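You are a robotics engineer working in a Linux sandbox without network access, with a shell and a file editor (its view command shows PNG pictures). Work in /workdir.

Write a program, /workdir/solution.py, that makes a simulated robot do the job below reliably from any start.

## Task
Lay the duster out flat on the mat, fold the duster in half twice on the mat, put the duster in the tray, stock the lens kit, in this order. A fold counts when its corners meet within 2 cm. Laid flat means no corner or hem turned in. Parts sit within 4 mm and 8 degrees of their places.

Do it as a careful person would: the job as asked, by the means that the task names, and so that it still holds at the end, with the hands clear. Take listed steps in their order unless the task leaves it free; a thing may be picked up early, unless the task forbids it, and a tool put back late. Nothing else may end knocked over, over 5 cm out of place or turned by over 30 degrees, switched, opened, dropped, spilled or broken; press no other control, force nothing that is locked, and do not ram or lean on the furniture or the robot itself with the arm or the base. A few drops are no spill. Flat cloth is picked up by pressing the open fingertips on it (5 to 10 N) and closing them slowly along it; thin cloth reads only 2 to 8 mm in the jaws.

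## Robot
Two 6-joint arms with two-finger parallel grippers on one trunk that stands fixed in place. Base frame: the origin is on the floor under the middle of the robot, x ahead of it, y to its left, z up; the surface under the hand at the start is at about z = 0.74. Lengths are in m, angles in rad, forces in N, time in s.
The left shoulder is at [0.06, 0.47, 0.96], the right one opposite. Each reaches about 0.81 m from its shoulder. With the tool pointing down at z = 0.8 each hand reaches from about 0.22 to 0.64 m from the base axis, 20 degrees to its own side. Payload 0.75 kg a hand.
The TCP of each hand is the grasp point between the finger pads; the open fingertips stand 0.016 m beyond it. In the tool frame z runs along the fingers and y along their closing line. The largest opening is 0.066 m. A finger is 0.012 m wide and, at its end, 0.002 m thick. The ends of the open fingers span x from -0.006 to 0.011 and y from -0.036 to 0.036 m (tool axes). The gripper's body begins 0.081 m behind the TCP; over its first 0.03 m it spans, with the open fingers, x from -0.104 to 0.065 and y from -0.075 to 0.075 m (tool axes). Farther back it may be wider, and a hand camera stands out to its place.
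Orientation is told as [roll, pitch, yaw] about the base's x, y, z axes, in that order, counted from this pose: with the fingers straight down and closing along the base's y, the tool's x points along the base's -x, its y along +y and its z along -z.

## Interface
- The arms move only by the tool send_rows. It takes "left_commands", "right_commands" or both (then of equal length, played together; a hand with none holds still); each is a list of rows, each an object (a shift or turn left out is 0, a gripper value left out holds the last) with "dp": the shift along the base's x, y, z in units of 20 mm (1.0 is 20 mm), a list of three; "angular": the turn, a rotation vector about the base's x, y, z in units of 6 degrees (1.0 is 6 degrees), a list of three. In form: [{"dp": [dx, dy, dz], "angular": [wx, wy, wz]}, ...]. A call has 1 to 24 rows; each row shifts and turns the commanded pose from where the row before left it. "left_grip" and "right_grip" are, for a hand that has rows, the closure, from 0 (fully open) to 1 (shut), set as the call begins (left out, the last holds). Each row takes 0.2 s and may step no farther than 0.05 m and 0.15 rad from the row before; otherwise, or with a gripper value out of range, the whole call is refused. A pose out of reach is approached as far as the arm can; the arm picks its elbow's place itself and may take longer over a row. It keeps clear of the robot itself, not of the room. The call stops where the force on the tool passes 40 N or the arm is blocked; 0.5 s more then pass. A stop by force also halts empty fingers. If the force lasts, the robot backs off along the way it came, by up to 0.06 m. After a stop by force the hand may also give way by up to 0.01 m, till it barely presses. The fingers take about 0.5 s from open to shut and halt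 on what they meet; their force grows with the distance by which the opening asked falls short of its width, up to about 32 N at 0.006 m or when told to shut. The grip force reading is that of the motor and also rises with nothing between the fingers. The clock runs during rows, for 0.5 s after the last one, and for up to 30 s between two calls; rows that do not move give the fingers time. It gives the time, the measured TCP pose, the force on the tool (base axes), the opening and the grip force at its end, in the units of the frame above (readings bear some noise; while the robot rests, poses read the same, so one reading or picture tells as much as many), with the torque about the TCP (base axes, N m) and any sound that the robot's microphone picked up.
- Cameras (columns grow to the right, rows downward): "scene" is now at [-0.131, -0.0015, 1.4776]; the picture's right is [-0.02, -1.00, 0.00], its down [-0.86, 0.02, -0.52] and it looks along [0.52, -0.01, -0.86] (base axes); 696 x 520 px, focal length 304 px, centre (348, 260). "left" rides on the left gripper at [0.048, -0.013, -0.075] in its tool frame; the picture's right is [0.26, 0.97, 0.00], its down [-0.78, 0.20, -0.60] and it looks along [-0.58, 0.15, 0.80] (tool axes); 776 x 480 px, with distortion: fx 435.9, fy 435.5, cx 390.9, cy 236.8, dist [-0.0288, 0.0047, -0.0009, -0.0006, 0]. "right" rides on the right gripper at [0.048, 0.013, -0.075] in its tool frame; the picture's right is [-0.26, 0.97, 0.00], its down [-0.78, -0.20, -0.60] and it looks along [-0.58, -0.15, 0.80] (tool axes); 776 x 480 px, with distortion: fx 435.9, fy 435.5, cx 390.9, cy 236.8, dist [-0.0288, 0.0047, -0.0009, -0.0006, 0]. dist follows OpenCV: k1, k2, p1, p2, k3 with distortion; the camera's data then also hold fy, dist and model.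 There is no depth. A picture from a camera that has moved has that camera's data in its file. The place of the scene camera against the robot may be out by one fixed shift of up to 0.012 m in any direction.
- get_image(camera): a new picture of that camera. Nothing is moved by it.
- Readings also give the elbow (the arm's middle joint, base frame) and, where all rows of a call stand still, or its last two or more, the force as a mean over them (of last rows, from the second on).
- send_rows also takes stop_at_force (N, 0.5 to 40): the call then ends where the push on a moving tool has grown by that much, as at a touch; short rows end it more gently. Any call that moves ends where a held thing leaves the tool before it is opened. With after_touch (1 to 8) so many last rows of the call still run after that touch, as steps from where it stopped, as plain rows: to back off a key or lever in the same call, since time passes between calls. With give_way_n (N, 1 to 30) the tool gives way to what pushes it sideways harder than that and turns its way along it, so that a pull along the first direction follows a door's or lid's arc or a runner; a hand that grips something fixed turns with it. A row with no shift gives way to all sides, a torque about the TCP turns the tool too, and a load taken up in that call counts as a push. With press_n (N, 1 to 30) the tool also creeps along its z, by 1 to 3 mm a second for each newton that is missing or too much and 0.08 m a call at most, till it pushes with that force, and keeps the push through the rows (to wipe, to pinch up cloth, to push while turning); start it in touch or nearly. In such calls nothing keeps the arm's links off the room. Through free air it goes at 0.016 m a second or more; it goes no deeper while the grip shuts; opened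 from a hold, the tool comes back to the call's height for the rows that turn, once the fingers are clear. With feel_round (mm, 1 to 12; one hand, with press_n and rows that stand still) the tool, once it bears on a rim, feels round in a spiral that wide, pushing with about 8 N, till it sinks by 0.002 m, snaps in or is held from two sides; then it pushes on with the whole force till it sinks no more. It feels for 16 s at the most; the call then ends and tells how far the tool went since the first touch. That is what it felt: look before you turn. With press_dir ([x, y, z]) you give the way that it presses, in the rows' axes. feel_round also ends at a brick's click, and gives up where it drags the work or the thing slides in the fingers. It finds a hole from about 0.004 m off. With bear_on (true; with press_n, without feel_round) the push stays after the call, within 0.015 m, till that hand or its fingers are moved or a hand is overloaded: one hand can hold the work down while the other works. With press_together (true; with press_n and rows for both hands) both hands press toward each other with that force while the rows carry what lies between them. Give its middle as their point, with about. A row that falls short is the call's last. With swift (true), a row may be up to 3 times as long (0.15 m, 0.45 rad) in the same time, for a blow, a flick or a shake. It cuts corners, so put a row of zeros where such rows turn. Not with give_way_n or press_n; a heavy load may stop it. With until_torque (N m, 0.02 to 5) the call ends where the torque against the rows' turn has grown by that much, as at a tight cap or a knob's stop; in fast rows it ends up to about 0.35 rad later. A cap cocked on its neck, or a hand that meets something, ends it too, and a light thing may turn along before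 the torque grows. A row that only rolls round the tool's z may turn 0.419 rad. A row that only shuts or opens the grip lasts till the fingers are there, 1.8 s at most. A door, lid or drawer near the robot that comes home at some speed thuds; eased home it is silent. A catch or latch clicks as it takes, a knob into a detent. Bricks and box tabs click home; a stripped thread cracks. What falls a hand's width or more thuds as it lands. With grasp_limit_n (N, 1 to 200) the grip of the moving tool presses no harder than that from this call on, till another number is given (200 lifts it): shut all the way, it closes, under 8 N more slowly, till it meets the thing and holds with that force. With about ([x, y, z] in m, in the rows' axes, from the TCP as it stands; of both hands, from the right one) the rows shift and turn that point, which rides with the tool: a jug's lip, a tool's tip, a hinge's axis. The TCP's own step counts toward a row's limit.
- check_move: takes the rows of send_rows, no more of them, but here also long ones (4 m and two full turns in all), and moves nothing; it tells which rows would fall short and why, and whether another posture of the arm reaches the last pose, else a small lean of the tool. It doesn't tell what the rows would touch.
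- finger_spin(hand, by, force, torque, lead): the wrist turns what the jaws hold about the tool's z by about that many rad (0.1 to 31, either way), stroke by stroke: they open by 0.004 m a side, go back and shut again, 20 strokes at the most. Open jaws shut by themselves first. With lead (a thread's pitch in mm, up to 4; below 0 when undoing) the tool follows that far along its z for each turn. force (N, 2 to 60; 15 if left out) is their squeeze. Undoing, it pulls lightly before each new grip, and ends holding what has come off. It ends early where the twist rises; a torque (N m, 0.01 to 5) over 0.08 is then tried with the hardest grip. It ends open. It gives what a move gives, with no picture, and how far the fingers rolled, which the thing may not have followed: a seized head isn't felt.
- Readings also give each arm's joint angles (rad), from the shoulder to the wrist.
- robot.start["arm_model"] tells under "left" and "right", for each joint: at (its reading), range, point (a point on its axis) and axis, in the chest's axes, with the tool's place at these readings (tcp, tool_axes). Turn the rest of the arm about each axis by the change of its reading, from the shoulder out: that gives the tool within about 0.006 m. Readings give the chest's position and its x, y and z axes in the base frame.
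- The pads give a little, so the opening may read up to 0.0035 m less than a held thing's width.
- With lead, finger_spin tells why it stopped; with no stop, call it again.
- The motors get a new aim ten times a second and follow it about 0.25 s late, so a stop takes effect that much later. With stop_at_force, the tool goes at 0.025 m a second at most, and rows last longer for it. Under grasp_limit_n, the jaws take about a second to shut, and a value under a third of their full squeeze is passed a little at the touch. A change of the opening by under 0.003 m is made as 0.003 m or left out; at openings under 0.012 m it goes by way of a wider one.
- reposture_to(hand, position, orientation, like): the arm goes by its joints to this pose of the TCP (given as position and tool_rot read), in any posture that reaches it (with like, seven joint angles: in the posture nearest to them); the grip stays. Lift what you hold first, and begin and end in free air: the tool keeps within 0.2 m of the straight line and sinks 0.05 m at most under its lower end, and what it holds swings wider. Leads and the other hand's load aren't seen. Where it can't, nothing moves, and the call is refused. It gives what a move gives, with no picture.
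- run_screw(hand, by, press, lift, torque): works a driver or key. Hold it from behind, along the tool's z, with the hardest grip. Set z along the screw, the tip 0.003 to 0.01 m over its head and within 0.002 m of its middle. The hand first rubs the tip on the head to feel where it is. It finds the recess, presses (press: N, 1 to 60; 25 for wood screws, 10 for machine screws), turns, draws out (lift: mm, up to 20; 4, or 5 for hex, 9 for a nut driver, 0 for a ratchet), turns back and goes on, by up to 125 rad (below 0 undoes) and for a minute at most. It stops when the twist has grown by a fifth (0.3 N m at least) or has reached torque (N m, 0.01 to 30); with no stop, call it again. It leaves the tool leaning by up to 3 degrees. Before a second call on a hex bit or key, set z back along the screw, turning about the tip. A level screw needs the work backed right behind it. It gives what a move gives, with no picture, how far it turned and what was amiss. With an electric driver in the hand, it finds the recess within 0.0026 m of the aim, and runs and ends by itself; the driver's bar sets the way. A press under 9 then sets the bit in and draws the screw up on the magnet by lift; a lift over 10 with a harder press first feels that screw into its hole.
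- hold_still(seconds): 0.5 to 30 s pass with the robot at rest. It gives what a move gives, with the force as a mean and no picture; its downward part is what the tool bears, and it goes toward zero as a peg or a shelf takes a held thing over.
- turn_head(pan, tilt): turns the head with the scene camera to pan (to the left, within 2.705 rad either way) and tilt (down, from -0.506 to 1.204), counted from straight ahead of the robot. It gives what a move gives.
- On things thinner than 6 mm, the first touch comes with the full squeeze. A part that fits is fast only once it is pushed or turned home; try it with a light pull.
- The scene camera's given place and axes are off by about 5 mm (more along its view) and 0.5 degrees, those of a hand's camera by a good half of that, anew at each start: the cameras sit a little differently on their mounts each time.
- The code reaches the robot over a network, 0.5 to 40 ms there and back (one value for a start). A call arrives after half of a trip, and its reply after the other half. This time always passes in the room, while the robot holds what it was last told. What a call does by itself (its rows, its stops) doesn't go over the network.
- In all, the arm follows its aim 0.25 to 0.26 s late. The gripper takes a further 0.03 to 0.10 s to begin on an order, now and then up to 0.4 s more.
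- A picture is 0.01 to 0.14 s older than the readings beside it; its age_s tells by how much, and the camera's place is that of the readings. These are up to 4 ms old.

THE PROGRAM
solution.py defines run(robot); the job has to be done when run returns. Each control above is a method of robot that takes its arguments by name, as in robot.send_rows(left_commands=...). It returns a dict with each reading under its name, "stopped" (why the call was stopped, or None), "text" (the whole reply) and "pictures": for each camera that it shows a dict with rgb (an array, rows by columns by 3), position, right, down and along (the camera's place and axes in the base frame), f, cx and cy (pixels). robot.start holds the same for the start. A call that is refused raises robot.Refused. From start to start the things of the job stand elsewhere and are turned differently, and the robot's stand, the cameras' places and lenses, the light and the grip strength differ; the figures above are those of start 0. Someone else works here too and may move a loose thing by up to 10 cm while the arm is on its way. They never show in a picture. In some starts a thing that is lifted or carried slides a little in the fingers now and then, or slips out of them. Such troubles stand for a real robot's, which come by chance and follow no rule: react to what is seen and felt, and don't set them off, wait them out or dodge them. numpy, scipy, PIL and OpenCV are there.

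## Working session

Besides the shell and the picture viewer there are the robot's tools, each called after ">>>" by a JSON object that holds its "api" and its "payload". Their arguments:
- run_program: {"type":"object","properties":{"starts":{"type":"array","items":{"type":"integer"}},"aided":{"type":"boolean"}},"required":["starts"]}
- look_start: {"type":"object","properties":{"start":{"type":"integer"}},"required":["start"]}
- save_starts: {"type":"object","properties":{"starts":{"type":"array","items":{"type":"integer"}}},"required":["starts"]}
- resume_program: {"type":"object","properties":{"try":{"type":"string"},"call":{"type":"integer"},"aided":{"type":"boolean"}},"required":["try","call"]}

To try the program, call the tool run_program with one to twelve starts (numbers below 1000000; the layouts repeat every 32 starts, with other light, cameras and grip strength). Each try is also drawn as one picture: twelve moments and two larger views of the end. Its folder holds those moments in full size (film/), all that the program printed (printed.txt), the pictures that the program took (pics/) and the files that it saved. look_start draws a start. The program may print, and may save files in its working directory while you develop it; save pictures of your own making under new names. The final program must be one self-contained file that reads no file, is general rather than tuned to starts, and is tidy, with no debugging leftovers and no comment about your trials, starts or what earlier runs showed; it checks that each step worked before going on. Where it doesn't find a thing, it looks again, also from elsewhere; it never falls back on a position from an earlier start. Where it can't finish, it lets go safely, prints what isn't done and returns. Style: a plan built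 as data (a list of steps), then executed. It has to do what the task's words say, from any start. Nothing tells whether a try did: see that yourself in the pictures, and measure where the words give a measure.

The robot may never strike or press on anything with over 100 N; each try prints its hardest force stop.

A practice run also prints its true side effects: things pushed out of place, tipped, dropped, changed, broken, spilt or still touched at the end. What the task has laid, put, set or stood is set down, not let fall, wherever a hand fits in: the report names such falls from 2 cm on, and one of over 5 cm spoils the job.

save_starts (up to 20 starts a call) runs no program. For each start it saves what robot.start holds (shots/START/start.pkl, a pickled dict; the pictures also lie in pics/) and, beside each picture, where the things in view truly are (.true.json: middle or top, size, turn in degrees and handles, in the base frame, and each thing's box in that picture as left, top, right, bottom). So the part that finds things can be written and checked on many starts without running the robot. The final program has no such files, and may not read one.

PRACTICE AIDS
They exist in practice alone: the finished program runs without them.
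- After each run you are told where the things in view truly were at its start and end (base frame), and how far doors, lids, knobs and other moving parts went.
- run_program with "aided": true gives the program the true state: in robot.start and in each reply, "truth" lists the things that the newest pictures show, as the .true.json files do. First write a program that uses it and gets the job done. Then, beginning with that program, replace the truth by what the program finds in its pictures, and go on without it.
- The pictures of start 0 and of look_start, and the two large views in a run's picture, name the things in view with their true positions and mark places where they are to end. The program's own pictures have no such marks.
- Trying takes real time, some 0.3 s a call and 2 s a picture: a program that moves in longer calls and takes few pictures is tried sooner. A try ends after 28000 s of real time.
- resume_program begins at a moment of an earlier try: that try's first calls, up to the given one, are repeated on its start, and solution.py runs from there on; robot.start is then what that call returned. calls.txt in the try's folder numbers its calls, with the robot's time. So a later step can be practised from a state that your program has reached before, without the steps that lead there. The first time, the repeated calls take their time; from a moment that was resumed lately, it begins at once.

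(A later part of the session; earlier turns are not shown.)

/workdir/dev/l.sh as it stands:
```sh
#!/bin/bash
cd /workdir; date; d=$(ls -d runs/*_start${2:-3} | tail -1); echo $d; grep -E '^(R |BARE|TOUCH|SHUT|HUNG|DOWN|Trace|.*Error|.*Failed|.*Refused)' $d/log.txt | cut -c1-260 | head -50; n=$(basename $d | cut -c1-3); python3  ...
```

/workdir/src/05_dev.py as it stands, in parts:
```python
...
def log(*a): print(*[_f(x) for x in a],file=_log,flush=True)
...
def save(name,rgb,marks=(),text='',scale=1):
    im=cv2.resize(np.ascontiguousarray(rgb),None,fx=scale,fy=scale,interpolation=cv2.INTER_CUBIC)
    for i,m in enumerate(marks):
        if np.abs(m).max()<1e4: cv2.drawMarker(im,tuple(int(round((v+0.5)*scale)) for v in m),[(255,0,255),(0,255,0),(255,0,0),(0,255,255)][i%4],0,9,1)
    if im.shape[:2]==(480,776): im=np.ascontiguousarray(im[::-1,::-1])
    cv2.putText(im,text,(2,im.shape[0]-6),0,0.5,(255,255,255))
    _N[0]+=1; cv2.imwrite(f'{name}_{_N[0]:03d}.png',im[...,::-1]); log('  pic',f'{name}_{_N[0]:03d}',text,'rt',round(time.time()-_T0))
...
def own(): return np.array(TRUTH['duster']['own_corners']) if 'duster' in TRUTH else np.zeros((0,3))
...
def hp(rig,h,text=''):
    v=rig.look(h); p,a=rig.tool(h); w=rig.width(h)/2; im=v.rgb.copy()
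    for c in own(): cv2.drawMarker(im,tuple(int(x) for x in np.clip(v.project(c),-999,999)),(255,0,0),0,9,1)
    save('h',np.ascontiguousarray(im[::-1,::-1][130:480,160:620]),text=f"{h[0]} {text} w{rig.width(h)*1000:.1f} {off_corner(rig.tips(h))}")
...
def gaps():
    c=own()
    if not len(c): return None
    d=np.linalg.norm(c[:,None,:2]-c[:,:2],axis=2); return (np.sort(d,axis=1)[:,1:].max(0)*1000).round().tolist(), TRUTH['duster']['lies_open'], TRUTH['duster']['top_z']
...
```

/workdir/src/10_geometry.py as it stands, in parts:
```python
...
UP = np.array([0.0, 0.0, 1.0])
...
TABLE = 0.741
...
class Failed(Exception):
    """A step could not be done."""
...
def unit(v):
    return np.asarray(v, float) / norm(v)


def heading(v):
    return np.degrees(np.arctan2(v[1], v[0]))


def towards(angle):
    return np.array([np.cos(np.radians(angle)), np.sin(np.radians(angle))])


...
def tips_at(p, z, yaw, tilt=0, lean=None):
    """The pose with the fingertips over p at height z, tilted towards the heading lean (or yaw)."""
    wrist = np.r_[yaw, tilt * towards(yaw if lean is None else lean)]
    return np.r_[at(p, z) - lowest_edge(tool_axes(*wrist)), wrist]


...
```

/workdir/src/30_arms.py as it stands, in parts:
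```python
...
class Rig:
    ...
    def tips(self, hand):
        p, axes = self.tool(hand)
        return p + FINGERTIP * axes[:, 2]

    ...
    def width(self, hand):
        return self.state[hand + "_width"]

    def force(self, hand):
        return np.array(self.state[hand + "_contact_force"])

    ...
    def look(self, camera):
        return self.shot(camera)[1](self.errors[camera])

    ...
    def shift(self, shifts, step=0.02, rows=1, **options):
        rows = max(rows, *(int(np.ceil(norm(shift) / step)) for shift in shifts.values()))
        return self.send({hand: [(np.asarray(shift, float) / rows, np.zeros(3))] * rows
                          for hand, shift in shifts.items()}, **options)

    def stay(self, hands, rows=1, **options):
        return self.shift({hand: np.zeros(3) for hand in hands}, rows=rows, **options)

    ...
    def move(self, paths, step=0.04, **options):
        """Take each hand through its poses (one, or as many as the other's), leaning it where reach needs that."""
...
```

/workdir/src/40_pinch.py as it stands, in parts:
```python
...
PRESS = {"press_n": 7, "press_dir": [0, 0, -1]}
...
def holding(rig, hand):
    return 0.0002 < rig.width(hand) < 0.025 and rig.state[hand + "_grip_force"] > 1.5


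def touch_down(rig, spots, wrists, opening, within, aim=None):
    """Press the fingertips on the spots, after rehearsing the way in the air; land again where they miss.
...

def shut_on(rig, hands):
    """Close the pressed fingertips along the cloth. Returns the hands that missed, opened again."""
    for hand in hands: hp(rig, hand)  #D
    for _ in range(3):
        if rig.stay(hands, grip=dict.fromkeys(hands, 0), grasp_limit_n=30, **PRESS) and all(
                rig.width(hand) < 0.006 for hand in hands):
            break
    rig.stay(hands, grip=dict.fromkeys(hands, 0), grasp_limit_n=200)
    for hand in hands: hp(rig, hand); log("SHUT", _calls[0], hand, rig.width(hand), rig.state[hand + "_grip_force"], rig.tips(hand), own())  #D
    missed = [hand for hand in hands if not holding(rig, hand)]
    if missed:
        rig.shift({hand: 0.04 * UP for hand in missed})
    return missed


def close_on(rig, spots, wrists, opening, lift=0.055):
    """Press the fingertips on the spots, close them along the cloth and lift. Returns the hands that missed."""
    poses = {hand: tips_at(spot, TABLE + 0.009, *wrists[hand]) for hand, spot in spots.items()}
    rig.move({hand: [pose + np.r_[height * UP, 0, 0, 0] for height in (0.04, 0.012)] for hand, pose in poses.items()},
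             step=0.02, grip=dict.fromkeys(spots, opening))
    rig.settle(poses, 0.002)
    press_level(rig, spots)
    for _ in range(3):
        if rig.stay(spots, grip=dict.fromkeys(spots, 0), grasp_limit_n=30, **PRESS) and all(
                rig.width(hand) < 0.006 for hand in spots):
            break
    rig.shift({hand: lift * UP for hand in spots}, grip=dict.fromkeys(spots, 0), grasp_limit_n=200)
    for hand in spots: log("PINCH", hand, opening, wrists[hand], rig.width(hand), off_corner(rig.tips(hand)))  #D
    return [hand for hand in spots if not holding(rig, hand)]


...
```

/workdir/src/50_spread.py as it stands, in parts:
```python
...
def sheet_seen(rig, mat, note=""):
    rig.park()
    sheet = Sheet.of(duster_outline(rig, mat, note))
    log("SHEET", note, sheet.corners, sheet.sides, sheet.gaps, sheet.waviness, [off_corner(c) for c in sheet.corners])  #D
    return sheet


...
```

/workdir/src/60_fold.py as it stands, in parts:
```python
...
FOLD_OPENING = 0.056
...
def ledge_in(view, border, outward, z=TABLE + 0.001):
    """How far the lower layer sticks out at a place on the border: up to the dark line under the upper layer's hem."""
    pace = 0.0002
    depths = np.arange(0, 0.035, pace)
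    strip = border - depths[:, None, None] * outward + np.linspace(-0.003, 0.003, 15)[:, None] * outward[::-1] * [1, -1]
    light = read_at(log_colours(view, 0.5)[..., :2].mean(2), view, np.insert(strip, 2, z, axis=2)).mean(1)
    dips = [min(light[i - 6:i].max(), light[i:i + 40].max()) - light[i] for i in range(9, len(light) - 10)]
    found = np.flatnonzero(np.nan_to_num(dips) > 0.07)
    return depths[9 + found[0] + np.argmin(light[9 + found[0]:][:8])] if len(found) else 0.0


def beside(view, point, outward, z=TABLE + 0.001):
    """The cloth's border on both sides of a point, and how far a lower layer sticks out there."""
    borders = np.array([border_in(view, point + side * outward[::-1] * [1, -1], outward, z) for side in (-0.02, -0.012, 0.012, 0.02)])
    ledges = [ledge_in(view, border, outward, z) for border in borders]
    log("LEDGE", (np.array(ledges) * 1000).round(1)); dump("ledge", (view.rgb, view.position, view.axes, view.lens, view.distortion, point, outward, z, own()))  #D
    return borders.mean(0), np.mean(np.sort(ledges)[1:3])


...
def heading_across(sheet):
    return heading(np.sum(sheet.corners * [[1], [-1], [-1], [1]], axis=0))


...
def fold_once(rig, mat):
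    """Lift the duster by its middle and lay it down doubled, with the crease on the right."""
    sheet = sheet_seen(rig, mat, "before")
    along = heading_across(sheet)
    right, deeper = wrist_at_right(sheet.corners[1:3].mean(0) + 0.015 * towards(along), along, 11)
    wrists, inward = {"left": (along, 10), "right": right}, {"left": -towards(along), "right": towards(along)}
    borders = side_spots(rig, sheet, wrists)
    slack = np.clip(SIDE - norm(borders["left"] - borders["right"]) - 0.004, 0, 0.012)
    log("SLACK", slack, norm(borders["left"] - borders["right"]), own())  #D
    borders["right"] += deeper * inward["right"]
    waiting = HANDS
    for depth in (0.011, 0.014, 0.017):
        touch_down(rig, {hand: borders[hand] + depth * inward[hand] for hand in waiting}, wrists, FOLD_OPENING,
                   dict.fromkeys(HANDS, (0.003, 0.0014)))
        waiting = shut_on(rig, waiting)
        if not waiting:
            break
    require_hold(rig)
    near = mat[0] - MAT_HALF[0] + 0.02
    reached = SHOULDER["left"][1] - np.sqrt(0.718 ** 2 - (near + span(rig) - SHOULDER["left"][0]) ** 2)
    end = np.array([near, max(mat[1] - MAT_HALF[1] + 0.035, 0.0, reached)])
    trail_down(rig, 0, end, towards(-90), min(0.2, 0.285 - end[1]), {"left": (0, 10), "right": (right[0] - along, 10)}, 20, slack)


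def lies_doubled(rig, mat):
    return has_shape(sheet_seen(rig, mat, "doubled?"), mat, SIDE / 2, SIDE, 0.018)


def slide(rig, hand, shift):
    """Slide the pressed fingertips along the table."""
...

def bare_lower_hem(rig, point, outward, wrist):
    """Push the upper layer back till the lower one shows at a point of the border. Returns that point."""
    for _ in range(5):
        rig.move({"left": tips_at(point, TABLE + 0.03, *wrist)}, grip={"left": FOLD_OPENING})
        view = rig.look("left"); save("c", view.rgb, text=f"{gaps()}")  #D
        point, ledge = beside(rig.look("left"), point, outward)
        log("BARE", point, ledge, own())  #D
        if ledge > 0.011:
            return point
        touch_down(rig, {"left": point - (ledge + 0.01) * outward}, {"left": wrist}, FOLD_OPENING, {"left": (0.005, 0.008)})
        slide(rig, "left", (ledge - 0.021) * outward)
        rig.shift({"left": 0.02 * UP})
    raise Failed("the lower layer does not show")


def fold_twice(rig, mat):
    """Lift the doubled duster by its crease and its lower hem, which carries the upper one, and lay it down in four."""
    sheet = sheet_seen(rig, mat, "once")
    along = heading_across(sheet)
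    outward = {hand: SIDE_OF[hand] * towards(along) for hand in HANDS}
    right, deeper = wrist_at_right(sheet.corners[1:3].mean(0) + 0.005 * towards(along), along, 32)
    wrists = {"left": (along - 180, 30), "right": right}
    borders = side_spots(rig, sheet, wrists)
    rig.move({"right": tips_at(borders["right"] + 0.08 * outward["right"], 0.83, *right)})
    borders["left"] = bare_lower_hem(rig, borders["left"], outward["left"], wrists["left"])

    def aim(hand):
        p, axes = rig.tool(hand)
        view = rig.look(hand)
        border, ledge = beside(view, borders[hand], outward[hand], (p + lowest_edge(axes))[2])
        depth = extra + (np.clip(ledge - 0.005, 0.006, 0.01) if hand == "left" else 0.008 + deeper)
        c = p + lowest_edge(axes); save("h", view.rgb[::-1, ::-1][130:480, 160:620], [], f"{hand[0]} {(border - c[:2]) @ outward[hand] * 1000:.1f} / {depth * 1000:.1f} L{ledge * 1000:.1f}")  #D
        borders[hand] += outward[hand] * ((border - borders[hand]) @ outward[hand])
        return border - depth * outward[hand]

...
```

>>> {"api": "resume_program", "payload": {"try": "072_start3", "call": 160, "aided": true}}

```text
start 3: the program ran to its end; ended at 304 s after 79 calls; force stops 0; side effects: none; picture: runs/096_start3/film.png
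truly, at the start (base frame, m): duster middle [0.411, 0.043, 0.76], its own corners [[0.383, 0.104, 0.741], [0.418, 0.064, 0.759], [0.461, -0.078, 0.742], [0.361, 0.016, 0.746]], 20% lying open; mat top [0.463, 0.089, 0.741], turned -90.0 degrees; tray top [0.403, -0.236, 0.744], turned -90.0 degrees; lens spray bottle middle [0.622, -0.447, 0.788], turned 27.0 degrees; lens brush middle [0.629, -0.357, 0.79], turned -71.0 degrees; air blower middle [0.317, -0.422, 0.79], turned -60.0 degrees; swab tube middle [0.501, -0.386, 0.78], turned 1.0 degrees; tray middle [0.435, -0.236, 0.752], turned -90.0 degrees
truly, at the end (base frame, m): duster middle [0.389, 0.091, 0.749], its own corners [[0.471, 0.148, 0.746], [0.459, 0.156, 0.743], [0.421, 0.206, 0.741], [0.48, 0.131, 0.741]], 27% lying open; mat top [0.463, 0.089, 0.741], turned -90.0 degrees; tray top [0.403, -0.236, 0.744], turned -90.0 degrees; lens spray bottle middle [0.622, -0.447, 0.788], turned 27.0 degrees; lens brush middle [0.629, -0.357, 0.79], turned -71.0 degrees; air blower middle [0.317, -0.422, 0.79], turned -60.0 degrees; swab tube middle [0.501, -0.386, 0.78], turned 1.0 degrees; clamp bar middle [0.538, 0.439, 0.744], turned 0.0 degrees; thumb nut middle [0.423, 0.434, 0.747], turned -90.0 degrees; thumb nut middle [0.348, 0.434, 0.747], turned -90.0 degrees; backup battery middle [0.573, 0.544, 0.761], turned -86.0 degrees; thumb nut middle [0.383, 0.499, 0.747], turned -90.0 degrees; supply module middle [0.473, 0.544, 0.761], turned -95.0 degrees; lens wipe carton middle [0.883, 0.199, 0.757], turned -87.0 degrees; ferrule carton middle [0.888, 0.359, 0.777], turned -95.0 degrees; tray middle [0.435, -0.236, 0.752], turned -90.0 degrees
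```

```bash
cd /workdir; dev/l.sh
```

```text
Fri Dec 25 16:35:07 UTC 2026
runs/096_start3
R C0 [[0.596, 0.139, 0.743], [0.588, 0.139, 0.743], [0.281, 0.137, 0.744], [0.278, 0.136, 0.744]]
BARE [0.44, 0.145] 0.0 [[0.596, 0.139, 0.743], [0.588, 0.139, 0.743], [0.281, 0.137, 0.744], [0.278, 0.136, 0.744]]
TOUCH ['left', [-1.8, 1.6], [0.6, 0.6, -0.2], [-4.7, 4.1, 9.4]]
BARE [0.44, 0.145] 0.0168 [[0.596, 0.139, 0.744], [0.583, 0.137, 0.743], [0.29, 0.139, 0.743], [0.279, 0.136, 0.745]]
R bare [[0, 0, 1], [-5, -2, 0], [9, 2, -1], [1, 0, 1]]
TOUCH ['left', [0.1, 0.7], [0.3, -0.0, -0.4], [-0.9, 1.4, 8.4]]
SHUT 44 left 0.0086 24.8 [0.444, 0.109, 0.744] [[0.587, 0.142, 0.742], [0.579, 0.143, 0.742], [0.291, 0.149, 0.743], [0.287, 0.141, 0.743]]
R shut [] [[-9, 3, -1], [-9, 4, -1], [10, 12, -1], [9, 5, -1]]
R rolled 0.0026 [[-12, 7, -1], [-11, 12, -1], [7, 24, -3], [12, 6, -3]]
TOUCH ['right', [-0.6, 11.3], [-0.7, 0.4, -0.1], [-5.0, -7.3, 8.8]]
TOUCH ['right', [0.6, -3.2], [-0.2, 0.0, -0.1], [-4.2, -5.3, 8.8]]
SHUT 59 right 0.0028 32.9 [0.438, 0.037, 0.753] [[0.585, 0.139, 0.742], [0.578, 0.145, 0.741], [0.288, 0.155, 0.741], [0.289, 0.138, 0.741]]
R shut [] [[-11, 0, -1], [-10, 6, -2], [7, 18, -3], [11, 2, -3]]
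HUNG [[0.561, 0.172, 0.802], [0.558, 0.173, 0.814], [0.527, 0.191, 0.81], [0.535, 0.151, 0.766]] 0.0891 0.0912 [0.0026, 0.0019]
DOWN 63 [[0.473, 0.152, 0.746], [0.468, 0.16, 0.744], [0.421, 0.205, 0.745], [0.481, 0.131, 0.741]] 0.089
R end [[0.471, 0.148, 0.746], [0.459, 0.156, 0.743], [0.421, 0.206, 0.741], [0.48, 0.131, 0.741]] [[63.0, 77.0, 95.0], 0.27, 0.774]
(1920, 821)
```

View /workdir/pics/a.png

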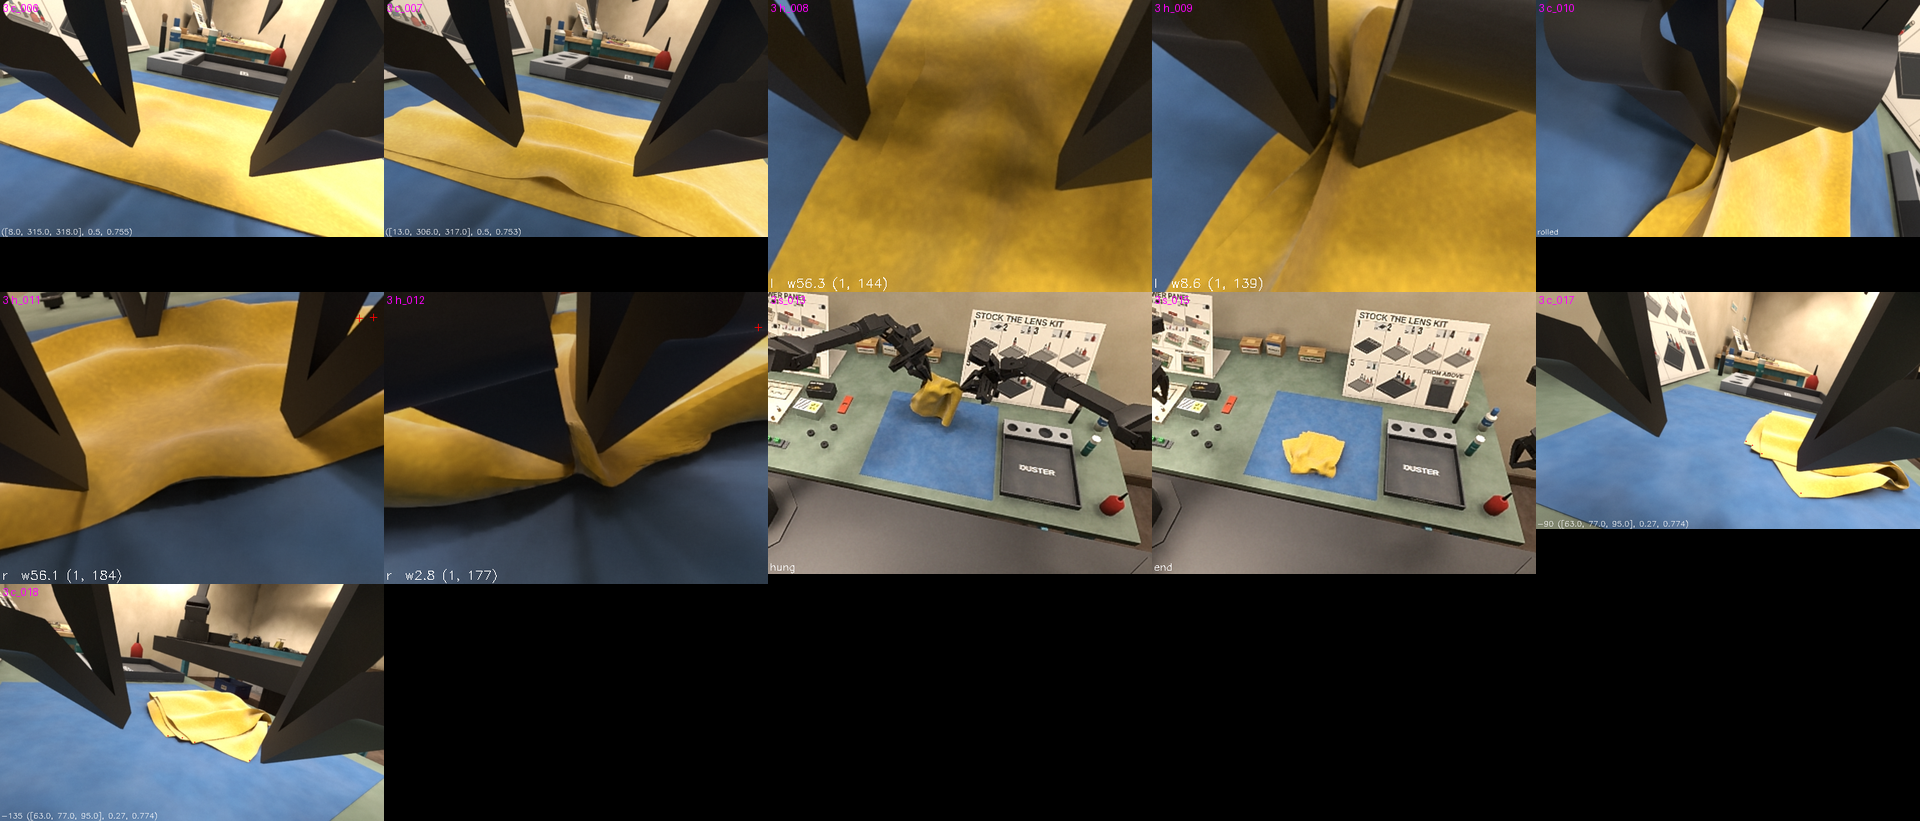

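```bash
cd /workdir; ls runs/093_start3/pics | tail -12; python3 - <<'EOF'
import cv2,glob,numpy as np
fs=sorted(glob.glob('/workdir/runs/093_start3/pics/*.png'))+sorted(glob.glob('/workdir/runs/093_start3/pics/*.jpg'))
L=[f for f in fs if 'left' in f][-1]; R=[f for f in fs if 'right' in f][-1]; print(L,R)
ims=[(255*(cv2.imread(f)[::-1,::-1]/255.)**0.6).astype(np.uint8) for f in (L,R)]
cv2.imwrite('/workdir/pics/a.png',np.hstack(ims))
EOF
```

```text
231_right.json
231_right.png
232_left.json
232_left.png
233_right.json
233_right.png
239_left.json
239_left.png
240_right.json
240_right.png
243_scene.json
243_scene.png
/workdir/runs/093_start3/pics/239_left.png /workdir/runs/093_start3/pics/240_right.png
```

View /workdir/pics/a.png

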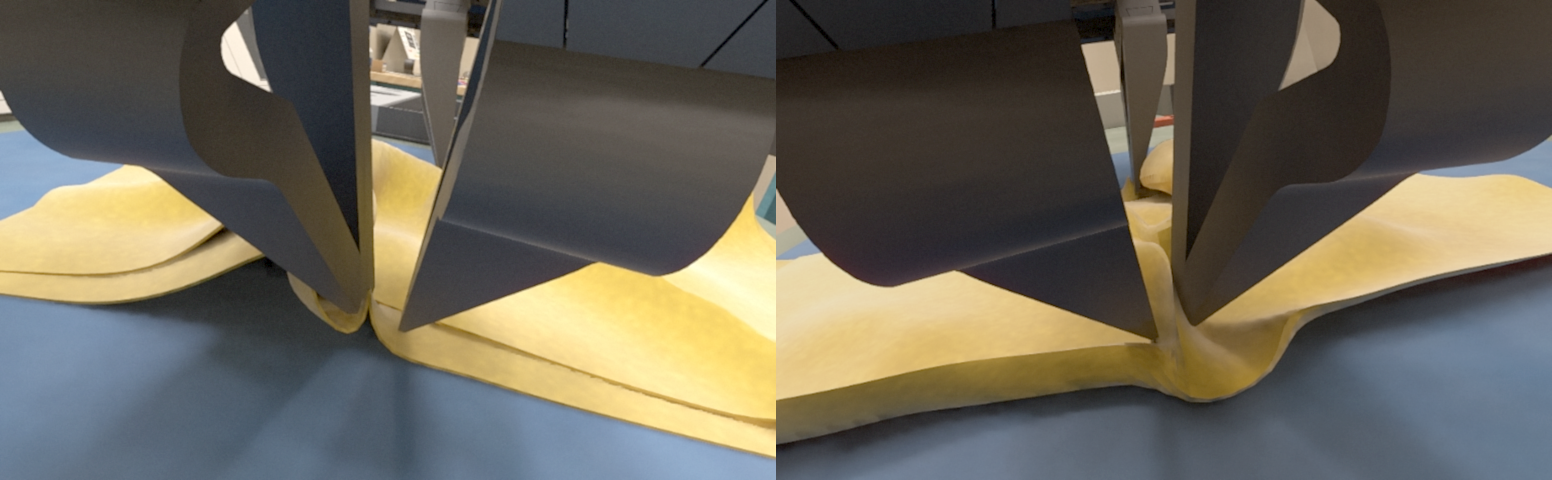

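```bash
cd /workdir; python3 - <<'EOF'
p='src/40_pinch.py'; s=open(p).read()
old=s[s.index('def shut_on'):s.index('def close_on')]
new='''def shut_on(rig, hands):
    """Close the pressed fingertips along the cloth. Returns the hands that missed, lifted clear."""
    for hand in hands: hp(rig, hand)  #D
    for _ in range(2):
        if rig.stay(hands, grip=dict.fromkeys(hands, 0), grasp_limit_n=30, **PRESS) and all(
                rig.width(hand) < 0.01 for hand in hands):
            break
    for hand in hands: log("CLOSED", _calls[0], hand, rig.width(hand), rig.state[hand + "_grip_force"])  #D
    rig.shift(dict.fromkeys(hands, 0.014 * UP), step=0.002, grip=dict.fromkeys(hands, 0), grasp_limit_n=200)
    for hand in hands: hp(rig, hand); log("SHUT", _calls[0], hand, rig.width(hand), rig.state[hand + "_grip_force"], rig.tips(hand), rig.force(hand)[2], own())  #D
    missed = [hand for hand in hands if not holding(rig, hand)]
    if missed:
        rig.shift(dict.fromkeys(missed, 0.03 * UP))
    return missed


'''
s=s.replace(old,new); open(p,'w').write(s)
p='src/60_fold.py'; s=open(p).read()
s=s.replace("depths = np.arange(0, 0.035, pace)","depths = np.arange(0, 0.05, pace)")
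s=s.replace('''{"left": (0, 10), "right": (right[0] - along, 10)}, 20, slack)
''','''{"left": (0, 10), "right": (right[0] - along, 10)}, 20, slack)
    even_up_hem(rig, mat)
''')
s=s.replace('''def lies_doubled''','''def hem_seen(rig, point, outward):
    """From the left hand just over a point of the open hem: that point, and how far the lower layer sticks out."""
    rig.move({"left": tips_at(point, TABLE + 0.03, heading(-outward), 30)}, grip={"left": FOLD_OPENING})
    view = rig.look("left"); save("c", view.rgb, text=f"{gaps()}")  #D
    return beside(rig.look("left"), point, outward)


def shift_upper_layer(rig, spot, outward, way):
    touch_down(rig, {"left": spot}, {"left": (heading(-outward), 30)}, FOLD_OPENING, {"left": (0.005, 0.008)})
    slide(rig, "left", way * outward)
    rig.shift({"left": 0.025 * UP})


def even_up_hem(rig, mat):
    """Pull the doubled duster's upper layer out where its corners fall short of the lower ones."""
    sheet = sheet_seen(rig, mat, "uneven")
    outward, along = towards(heading_across(sheet)), unit(sheet.corners[0] - sheet.corners[3])
    points = [sheet.corners[0] - 0.035 * along, sheet.corners[3] + 0.035 * along]
    log("R FOLD1", own(), gaps())  #D
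    rig.move({"left": tips_at(points[0], 0.84, heading(-outward), 30)})
    even = 0
    for end in (0, 1) * 3:
        points[end], ledge = hem_seen(rig, points[end], outward)
        log("R EVEN", end, ledge, own())  #D
        even = even + 1 if ledge < 0.008 else 0
        if even == 2:
            break
        if not even:
            shift_upper_layer(rig, points[end] - (ledge + 0.008) * outward, outward, ledge - 0.002)


def lies_doubled''')
old=s[s.index('def bare_lower_hem'):s.index('def fold_twice')]
new='''def bare_lower_hem(rig, point, outward):
    """Push the upper layer back till the lower one shows at a point of the border. Returns that point."""
    for _ in range(5):
        point, ledge = hem_seen(rig, point, outward)
        log("BARE", point, ledge, own())  #D
        if ledge > 0.013:
            return point
        shift_upper_layer(rig, point - (ledge + 0.01) * outward, outward, ledge - 0.023)
    raise Failed("the lower layer does not show")


'''
s=s.replace(old,new).replace('outward["left"], wrists["left"])','outward["left"])').replace("np.clip(ledge - 0.005, 0.006, 0.01)","np.clip(ledge - 0.007, 0.006, 0.01)")
open(p,'w').write(s)
EOF
echo "MAXCALLS[0]=560; STOP_AFTER=9; CYCLE=3; SETBACKS=9" > /tmp/p.py; ./build.sh /tmp/p.py; grep -n "def read_at\|def log_colours" -A8 src/*.py | head -40
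```

```text
built
src/25_fitting.py:5:def log_colours(view, blur=0.8):
src/25_fitting.py-6-    return np.log(cv2.GaussianBlur(view.rgb.astype(np.float32), (0, 0), blur) + 12)
src/25_fitting.py-7-
src/25_fitting.py-8-
src/25_fitting.py:9:def read_at(picture, view, points):
src/25_fitting.py-10-    """The picture's values where it shows these points; not a number outside it."""
src/25_fitting.py-11-    pixels = np.clip(view.project(points), -1e4, 1e4).astype(np.float32).reshape(len(points), -1, 2)
src/25_fitting.py-12-    values = cv2.remap(picture, pixels[..., 0], pixels[..., 1], cv2.INTER_LINEAR, borderValue=[np.nan] * 4)
src/25_fitting.py-13-    return values.reshape(points.shape[:-1] + picture.shape[2:])
src/25_fitting.py-14-
src/25_fitting.py-15-
src/25_fitting.py-16-def grid_round(centre, half, step):
src/25_fitting.py-17-    lines = [middle + np.arange(-reach, reach + pace / 2, pace) for middle, reach, pace in zip(centre, half, step)]
```

>>> {"api": "run_program", "payload": {"starts": [35,37,39,40,42,43,44,45,47,48,3,6], "aided": true}}

```text
start 35: the program ran to its end; ended at 774 s after 559 calls; force stops 0; side effects: lens cloth is still touched; picture: runs/097_start35/film.png
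truly, at the start (base frame, m): duster middle [0.411, 0.043, 0.76], its own corners [[0.383, 0.104, 0.741], [0.418, 0.064, 0.759], [0.461, -0.078, 0.742], [0.361, 0.016, 0.746]], 20% lying open; mat top [0.463, 0.089, 0.741], turned -90.0 degrees; tray top [0.403, -0.236, 0.744], turned -90.0 degrees; lens spray bottle middle [0.622, -0.447, 0.788], turned 27.0 degrees; lens brush middle [0.629, -0.357, 0.79], turned -71.0 degrees; air blower middle [0.317, -0.422, 0.79], turned -60.0 degrees; swab tube middle [0.501, -0.386, 0.78], turned 1.0 degrees; tray middle [0.435, -0.236, 0.752], turned -90.0 degrees
truly, at the end (base frame, m): duster middle [0.343, 0.141, 0.75], its own corners [[0.301, 0.35, 0.741], [0.495, 0.122, 0.741], [0.273, -0.07, 0.796], [0.443, 0.155, 0.748]], 49% lying open; mat top [0.463, 0.089, 0.741], turned -90.0 degrees; lens spray bottle middle [0.622, -0.447, 0.788], turned 27.0 degrees; lens brush middle [0.629, -0.357, 0.79], turned -71.0 degrees; air blower middle [0.317, -0.422, 0.79], turned -60.0 degrees; swab tube middle [0.501, -0.386, 0.78], turned 1.0 degrees; tray middle [0.435, -0.236, 0.752], turned -90.0 degrees; thumb nut middle [0.423, 0.434, 0.747], turned -90.0 degrees; clamp bar middle [0.538, 0.439, 0.744], turned 0.0 degrees; thumb nut middle [0.348, 0.434, 0.747], turned -90.0 degrees; thumb nut middle [0.383, 0.499, 0.747], turned -90.0 degrees; lens wipe carton middle [0.883, 0.199, 0.757], turned -87.0 degrees; leaflet middle [0.769, -0.169, 0.873], turned -90.0 degrees; supply module middle [0.473, 0.544, 0.761], turned -95.0 degrees
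the duster's edge is not where it was
EXC

start 37: the program ran to its end; ended at 762 s after 559 calls; force stops 0; side effects: none; picture: runs/097_start37/film.png
truly, at the start (base frame, m): duster middle [0.407, 0.177, 0.761], its own corners [[0.355, 0.237, 0.741], [0.423, 0.199, 0.752], [0.508, 0.087, 0.741], [0.469, 0.187, 0.748]], 18% lying open; mat top [0.463, 0.189, 0.741], turned -90.0 degrees; tray top [0.403, -0.136, 0.744], turned -90.0 degrees; lens spray bottle middle [0.314, -0.331, 0.788], turned -83.0 degrees; lens brush middle [0.646, -0.291, 0.79], turned -87.0 degrees; air blower middle [0.58, -0.361, 0.79], turned -106.0 degrees; swab tube middle [0.619, -0.131, 0.78], turned -168.0 degrees; tray middle [0.435, -0.136, 0.752], turned -90.0 degrees
truly, at the end (base frame, m): duster middle [0.401, 0.09, 0.748], its own corners [[0.478, 0.156, 0.747], [0.476, 0.164, 0.746], [0.462, 0.176, 0.741], [0.47, 0.143, 0.741]], 25% lying open; tray top [0.405, -0.14, 0.744], turned -89.0 degrees; lens spray bottle middle [0.314, -0.331, 0.788], turned -83.0 degrees; lens brush middle [0.646, -0.291, 0.79], turned -87.0 degrees; air blower middle [0.58, -0.361, 0.79], turned -106.0 degrees; swab tube middle [0.619, -0.131, 0.78], turned -168.0 degrees; tray middle [0.437, -0.139, 0.752], turned -89.0 degrees; thumb nut middle [0.348, 0.534, 0.747], turned -90.0 degrees; thumb nut middle [0.423, 0.534, 0.747], turned -90.0 degrees
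EXC

start 39: the program ran to its end; ended at 739 s after 559 calls; force stops 0; side effects: lens cloth is still touched; picture: runs/097_start39/film.png
truly, at the start (base frame, m): duster middle [0.466, 0.081, 0.761], its own corners [[0.455, 0.174, 0.741], [0.499, 0.097, 0.741], [0.455, -0.075, 0.742], [0.546, 0.074, 0.741]], 22% lying open; mat top [0.463, 0.089, 0.741], turned -90.0 degrees; tray top [0.403, -0.236, 0.744], turned -90.0 degrees; lens spray bottle middle [0.543, -0.41, 0.788], turned 95.0 degrees; lens brush middle [0.602, -0.443, 0.79], turned -93.0 degrees; air blower middle [0.358, -0.425, 0.79], turned -71.0 degrees; swab tube middle [0.774, -0.432, 0.78], turned 158.0 degrees
truly, at the end (base frame, m): duster middle [0.406, 0.063, 0.75], its own corners [[0.442, 0.136, 0.741], [0.482, 0.11, 0.754], [0.476, 0.143, 0.746], [0.482, 0.133, 0.746]], 24% lying open; mat top [0.463, 0.089, 0.741], turned -90.0 degrees; tray top [0.403, -0.236, 0.744], turned -90.0 degrees; lens spray bottle middle [0.543, -0.41, 0.788], turned 95.0 degrees; lens brush middle [0.602, -0.443, 0.79], turned -93.0 degrees; air blower middle [0.358, -0.425, 0.79], turned -71.0 degrees; swab tube middle [0.774, -0.432, 0.78], turned 158.0 degrees; tray middle [0.435, -0.236, 0.752], turned -90.0 degrees; leaflet middle [0.776, -0.139, 0.873], turned -90.0 degrees; thumb nut middle [0.423, 0.434, 0.747], turned -90.0 degrees; clamp bar middle [0.538, 0.439, 0.744], turned 0.0 degrees; thumb nut middle [0.348, 0.434, 0.747], turned -90.0 degrees; lens wipe carton middle [0.883, 0.199, 0.757], turned -87.0 degrees
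EXC

start 40: the program ran to its end; ended at 793 s after 559 calls; force stops 0; side effects: lens cloth is still touched; picture: runs/097_start40/film.png
truly, at the start (base frame, m): duster middle [0.472, 0.224, 0.763], its own corners [[0.415, 0.292, 0.741], [0.485, 0.228, 0.746], [0.571, 0.125, 0.741], [0.444, 0.181, 0.741]], 19% lying open; mat top [0.513, 0.239, 0.741], turned -90.0 degrees; tray top [0.453, -0.086, 0.744], turned -90.0 degrees; lens spray bottle middle [0.515, -0.266, 0.788], turned -111.0 degrees; lens brush middle [0.654, -0.163, 0.79], turned -60.0 degrees; air blower middle [0.416, -0.238, 0.79], turned 22.0 degrees; swab tube middle [0.533, -0.32, 0.78], turned -174.0 degrees; tray middle [0.485, -0.086, 0.752], turned -90.0 degrees
truly, at the end (base frame, m): duster middle [0.373, 0.052, 1.275], its own corners [[0.392, 0.088, 1.4], [0.411, 0.049, 1.145], [0.389, 0.089, 1.4], [0.401, 0.079, 1.146]], 11% lying open; mat top [0.513, 0.239, 0.741], turned -90.0 degrees; tray top [0.453, -0.086, 0.744], turned -90.0 degrees; lens spray bottle middle [0.515, -0.266, 0.788], turned -111.0 degrees; lens brush middle [0.654, -0.163, 0.79], turned -60.0 degrees; air blower middle [0.416, -0.238, 0.79], turned 22.0 degrees; swab tube middle [0.533, -0.32, 0.78], turned -174.0 degrees
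EXC

start 42: the program ran to its end; ended at 756 s after 559 calls; force stops 0; side effects: none; picture: runs/097_start42/film.png
truly, at the start (base frame, m): duster middle [0.43, 0.172, 0.76], its own corners [[0.398, 0.24, 0.741], [0.451, 0.183, 0.741], [0.498, 0.054, 0.741], [0.386, 0.134, 0.763]], 18% lying open; mat top [0.463, 0.189, 0.741], turned -90.0 degrees; tray top [0.403, -0.136, 0.744], turned -90.0 degrees; lens spray bottle middle [0.467, -0.305, 0.788], turned -75.0 degrees; lens brush middle [0.634, -0.18, 0.79], turned -51.0 degrees; air blower middle [0.297, -0.337, 0.79], turned -83.0 degrees; swab tube middle [0.631, -0.354, 0.78], turned 99.0 degrees; tray middle [0.435, -0.136, 0.752], turned -90.0 degrees
truly, at the end (base frame, m): duster middle [0.44, 0.088, 0.744], its own corners [[0.281, 0.159, 0.749], [0.294, 0.161, 0.747], [0.604, 0.159, 0.741], [0.589, 0.154, 0.744]], 52% lying open; mat top [0.463, 0.189, 0.741], turned -90.0 degrees; tray top [0.405, -0.14, 0.744], turned -89.0 degrees; lens spray bottle middle [0.467, -0.305, 0.788], turned -75.0 degrees; lens brush middle [0.634, -0.18, 0.79], turned -51.0 degrees; air blower middle [0.297, -0.337, 0.79], turned -83.0 degrees; swab tube middle [0.631, -0.354, 0.78], turned 99.0 degrees; tray middle [0.437, -0.139, 0.752], turned -89.0 degrees; lens wipe carton middle [0.883, 0.299, 0.757], turned -87.0 degrees; leaflet middle [0.784, -0.147, 0.873], turned -88.0 degrees; clamp bar middle [0.538, 0.539, 0.744], turned 0.0 degrees; thumb nut middle [0.423, 0.534, 0.747], turned -90.0 degrees; thumb nut middle [0.348, 0.534, 0.747], turned -90.0 degrees; ferrule carton middle [0.888, 0.459, 0.777], turned -95.0 degrees
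EXC

start 43: the program ran to its end; ended at 723 s after 559 calls; force stops 0; side effects: lens cloth is still touched; picture: runs/097_start43/film.png
truly, at the start (base frame, m): duster middle [0.527, 0.09, 0.76], its own corners [[0.481, 0.16, 0.741], [0.543, 0.102, 0.741], [0.556, -0.044, 0.741], [0.606, 0.088, 0.741]], 20% lying open; mat top [0.463, 0.089, 0.741], turned -90.0 degrees; tray top [0.403, -0.236, 0.744], turned -90.0 degrees; lens spray bottle middle [0.301, -0.41, 0.788], turned 107.0 degrees; lens brush middle [0.595, -0.415, 0.79], turned -75.0 degrees; air blower middle [0.465, -0.397, 0.79], turned 112.0 degrees; swab tube middle [0.399, -0.384, 0.78], turned 128.0 degrees; tray middle [0.435, -0.236, 0.752], turned -90.0 degrees
truly, at the end (base frame, m): duster middle [0.392, 0.055, 1.267], its own corners [[0.382, 0.061, 1.386], [0.354, -0.002, 1.131], [0.403, 0.075, 1.405], [0.425, 0.102, 1.152]], 9% lying open; mat top [0.463, 0.089, 0.741], turned -90.0 degrees; tray top [0.403, -0.236, 0.744], turned -90.0 degrees; lens spray bottle middle [0.301, -0.41, 0.788], turned 107.0 degrees; lens brush middle [0.595, -0.415, 0.79], turned -75.0 degrees; air blower middle [0.465, -0.397, 0.79], turned 112.0 degrees; swab tube middle [0.399, -0.384, 0.78], turned 128.0 degrees; tray middle [0.435, -0.236, 0.752], turned -90.0 degrees; leaflet middle [0.801, -0.188, 0.873], turned -86.0 degrees
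EXC

start 44: the program ran to its end; ended at 723 s after 559 calls; force stops 0; side effects: lens cloth is still touched; picture: runs/097_start44/film.png
truly, at the start (base frame, m): duster middle [0.391, 0.083, 0.762], its own corners [[0.373, 0.175, 0.741], [0.422, 0.103, 0.742], [0.36, -0.069, 0.741], [0.452, 0.092, 0.741]], 22% lying open; mat top [0.463, 0.139, 0.741], turned -90.0 degrees; tray top [0.403, -0.186, 0.744], turned -90.0 degrees; lens spray bottle middle [0.618, -0.238, 0.788], turned -127.0 degrees; lens brush middle [0.716, -0.339, 0.79], turned -85.0 degrees; air blower middle [0.48, -0.356, 0.79], turned 139.0 degrees; swab tube middle [0.376, -0.4, 0.78], turned -12.0 degrees; tray middle [0.435, -0.186, 0.752], turned -90.0 degrees; leaflet middle [0.772, -0.079, 0.873], turned -96.0 degrees
truly, at the end (base frame, m): duster middle [0.345, -0.063, 1.24], its own corners [[0.374, -0.007, 1.147], [0.305, -0.118, 1.043], [0.353, 0.0, 1.187], [0.402, -0.053, 1.399]], 14% lying open; mat top [0.463, 0.139, 0.741], turned -90.0 degrees; tray top [0.403, -0.186, 0.744], turned -90.0 degrees; lens spray bottle middle [0.618, -0.238, 0.788], turned -127.0 degrees; lens brush middle [0.716, -0.339, 0.79], turned -85.0 degrees; air blower middle [0.48, -0.356, 0.79], turned 139.0 degrees; swab tube middle [0.376, -0.4, 0.78], turned -12.0 degrees; tray middle [0.435, -0.186, 0.752], turned -90.0 degrees
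EXC

start 45: the program ran to its end; ended at 710 s after 559 calls; force stops 0; side effects: lens cloth is still touched; picture: runs/097_start45/film.png
truly, at the start (base frame, m): duster middle [0.402, 0.169, 0.76], its own corners [[0.359, 0.245, 0.741], [0.426, 0.196, 0.742], [0.459, 0.042, 0.741], [0.376, 0.139, 0.764]], 18% lying open; mat top [0.463, 0.189, 0.741], turned -90.0 degrees; tray top [0.403, -0.136, 0.744], turned -90.0 degrees; lens spray bottle middle [0.366, -0.346, 0.788], turned -76.0 degrees; lens brush middle [0.664, -0.28, 0.79], turned -52.0 degrees; air blower middle [0.678, -0.135, 0.79], turned 143.0 degrees; swab tube middle [0.306, -0.292, 0.78], turned 82.0 degrees; tray middle [0.435, -0.136, 0.752], turned -90.0 degrees
truly, at the end (base frame, m): duster middle [0.411, -0.048, 1.261], its own corners [[0.37, -0.056, 1.301], [0.374, -0.083, 1.357], [0.446, -0.047, 1.115], [0.459, -0.041, 1.098]], 9% lying open; mat top [0.463, 0.189, 0.741], turned -90.0 degrees; tray top [0.406, -0.143, 0.744], turned -88.0 degrees; lens spray bottle middle [0.366, -0.346, 0.788], turned -76.0 degrees; lens brush middle [0.664, -0.28, 0.79], turned -52.0 degrees; air blower middle [0.678, -0.135, 0.79], turned 143.0 degrees; swab tube middle [0.306, -0.292, 0.78], turned 82.0 degrees; tray middle [0.438, -0.142, 0.752], turned -88.0 degrees
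EXC

start 47: the program ran to its end; ended at 754 s after 559 calls; force stops 0; side effects: none; picture: runs/097_start47/film.png
truly, at the start (base frame, m): duster middle [0.43, 0.179, 0.759], its own corners [[0.383, 0.233, 0.741], [0.453, 0.201, 0.742], [0.537, 0.097, 0.741], [0.388, 0.126, 0.743]], 21% lying open; mat top [0.463, 0.189, 0.741], turned -90.0 degrees; tray top [0.403, -0.136, 0.744], turned -90.0 degrees; lens spray bottle middle [0.308, -0.312, 0.788], turned 78.0 degrees; lens brush middle [0.642, -0.296, 0.79], turned -55.0 degrees; air blower middle [0.549, -0.329, 0.79], turned 93.0 degrees; swab tube middle [0.461, -0.336, 0.78], turned 162.0 degrees; tray middle [0.435, -0.136, 0.752], turned -90.0 degrees
truly, at the end (base frame, m): duster middle [0.436, 0.161, 0.743], its own corners [[0.282, 0.32, 0.741], [0.595, 0.305, 0.741], [0.594, 0.01, 0.741], [0.289, 0.017, 0.754]], 96% lying open; mat top [0.463, 0.189, 0.741], turned -90.0 degrees; tray top [0.405, -0.14, 0.744], turned -89.0 degrees; lens spray bottle middle [0.308, -0.312, 0.788], turned 78.0 degrees; lens brush middle [0.642, -0.296, 0.79], turned -55.0 degrees; air blower middle [0.549, -0.329, 0.79], turned 93.0 degrees; swab tube middle [0.461, -0.336, 0.78], turned 162.0 degrees; tray middle [0.437, -0.14, 0.752], turned -89.0 degrees; leaflet middle [0.807, -0.018, 0.873], turned -93.0 degrees; clamp bar middle [0.538, 0.539, 0.744], turned 0.0 degrees; thumb nut middle [0.423, 0.534, 0.747], turned -90.0 degrees; lens wipe carton middle [0.883, 0.299, 0.757], turned -87.0 degrees; thumb nut middle [0.348, 0.534, 0.747], turned -90.0 degrees; backup battery middle [0.573, 0.644, 0.761], turned -86.0 degrees; ferrule carton middle [0.888, 0.459,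 0.777], turned -95.0 degrees; supply module middle [0.473, 0.644, 0.761], turned -95.0 degrees
EXC

start 48: the program ran to its end; ended at 743 s after 559 calls; force stops 0; side effects: lens cloth is still touched; picture: runs/097_start48/film.png
truly, at the start (base frame, m): duster middle [0.459, 0.112, 0.759], its own corners [[0.406, 0.169, 0.741], [0.479, 0.109, 0.742], [0.548, 0.006, 0.741], [0.521, 0.143, 0.743]], 20% lying open; mat top [0.463, 0.089, 0.741], turned -90.0 degrees; tray top [0.403, -0.236, 0.744], turned -90.0 degrees; lens spray bottle middle [0.389, -0.39, 0.788], turned 125.0 degrees; lens brush middle [0.6, -0.418, 0.79], turned -67.0 degrees; air blower middle [0.483, -0.431, 0.79], turned -109.0 degrees; swab tube middle [0.645, -0.372, 0.78], turned -143.0 degrees; tray middle [0.435, -0.236, 0.752], turned -90.0 degrees; leaflet middle [0.79, -0.214, 0.873], turned -91.0 degrees
truly, at the end (base frame, m): duster middle [0.364, -0.08, 1.224], its own corners [[0.395, -0.131, 1.135], [0.286, -0.059, 1.068], [0.426, -0.108, 1.236], [0.406, -0.089, 1.402]], 14% lying open; mat top [0.463, 0.089, 0.741], turned -90.0 degrees; tray top [0.403, -0.236, 0.744], turned -90.0 degrees; lens spray bottle middle [0.389, -0.39, 0.788], turned 125.0 degrees; lens brush middle [0.6, -0.418, 0.79], turned -67.0 degrees; air blower middle [0.483, -0.431, 0.79], turned -109.0 degrees; swab tube middle [0.645, -0.372, 0.78], turned -143.0 degrees; tray middle [0.435, -0.236, 0.752], turned -90.0 degrees; thumb nut middle [0.348, 0.434, 0.747], turned -90.0 degrees; thumb nut middle [0.423, 0.434, 0.747], turned -90.0 degrees; clamp bar middle [0.538, 0.439, 0.744], turned 0.0 degrees; thumb nut middle [0.383, 0.499, 0.747], turned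 -90.0 degrees
EXC

start 3: the program ran to its end; ended at 737 s after 559 calls; force stops 0; side effects: lens cloth is still touched; picture: runs/097_start3/film.png
truly, at the start (base frame, m): duster middle [0.411, 0.043, 0.76], its own corners [[0.383, 0.104, 0.741], [0.418, 0.064, 0.759], [0.461, -0.078, 0.742], [0.361, 0.016, 0.746]], 20% lying open; mat top [0.463, 0.089, 0.741], turned -90.0 degrees; tray top [0.403, -0.236, 0.744], turned -90.0 degrees; lens spray bottle middle [0.622, -0.447, 0.788], turned 27.0 degrees; lens brush middle [0.629, -0.357, 0.79], turned -71.0 degrees; air blower middle [0.317, -0.422, 0.79], turned -60.0 degrees; swab tube middle [0.501, -0.386, 0.78], turned 1.0 degrees; tray middle [0.435, -0.236, 0.752], turned -90.0 degrees
truly, at the end (base frame, m): duster middle [0.327, 0.155, 0.751], its own corners [[0.293, 0.366, 0.741], [0.471, 0.158, 0.741], [0.273, -0.037, 0.791], [0.412, 0.2, 0.741]], 42% lying open; mat top [0.463, 0.089, 0.741], turned -90.0 degrees; lens spray bottle middle [0.622, -0.447, 0.788], turned 27.0 degrees; lens brush middle [0.629, -0.357, 0.79], turned -71.0 degrees; air blower middle [0.317, -0.422, 0.79], turned -60.0 degrees; swab tube middle [0.501, -0.386, 0.78], turned 1.0 degrees; thumb nut middle [0.423, 0.434, 0.747], turned -90.0 degrees; tray middle [0.435, -0.236, 0.752], turned -90.0 degrees; clamp bar middle [0.538, 0.439, 0.744], turned 0.0 degrees; thumb nut middle [0.348, 0.434, 0.747], turned -90.0 degrees; thumb nut middle [0.383, 0.499, 0.747], turned -90.0 degrees; supply module middle [0.473, 0.544, 0.761], turned -95.0 degrees; backup battery middle [0.573, 0.544, 0.761], turned -86.0 degrees; lens wipe carton middle [0.883, 0.199, 0.757], turned -87.0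 degrees; screw terminal middle [0.323, 0.584, 0.756], turned -90.0 degrees
the duster's edge is not where it was
EXC

start 6: the program ran to its end; ended at 745 s after 559 calls; force stops 0; side effects: lens cloth is still touched; picture: runs/097_start6/film.png
truly, at the start (base frame, m): duster middle [0.441, 0.149, 0.764], its own corners [[0.418, 0.224, 0.741], [0.467, 0.159, 0.741], [0.434, 0.009, 0.742], [0.503, 0.154, 0.741]], 20% lying open; tray top [0.403, -0.136, 0.744], turned -90.0 degrees; lens spray bottle middle [0.379, -0.305, 0.788], turned -79.0 degrees; lens brush middle [0.687, -0.238, 0.79], turned -116.0 degrees; air blower middle [0.324, -0.383, 0.79], turned -56.0 degrees; swab tube middle [0.498, -0.342, 0.78], turned 172.0 degrees; tray middle [0.435, -0.136, 0.752], turned -90.0 degrees; leaflet middle [0.794, 0.01, 0.873], turned -88.0 degrees; thumb nut middle [0.423, 0.534, 0.747], turned -90.0 degrees; thumb nut middle [0.348, 0.534, 0.747], turned -90.0 degrees
truly, at the end (base frame, m): duster middle [0.404, 0.077, 1.021], its own corners [[0.424, 0.133, 0.841], [0.396, 0.074, 0.889], [0.445, 0.086, 1.079], [0.455, 0.13, 1.001]], 14% lying open; mat top [0.463, 0.189, 0.741], turned -90.0 degrees; tray top [0.405, -0.14, 0.744], turned -89.0 degrees; lens spray bottle middle [0.379, -0.305, 0.788], turned -79.0 degrees; lens brush middle [0.687, -0.238, 0.79], turned -116.0 degrees; air blower middle [0.324, -0.383, 0.79], turned -56.0 degrees; swab tube middle [0.498, -0.342, 0.78], turned 172.0 degrees
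the duster's edge is not where it was
EXC
```

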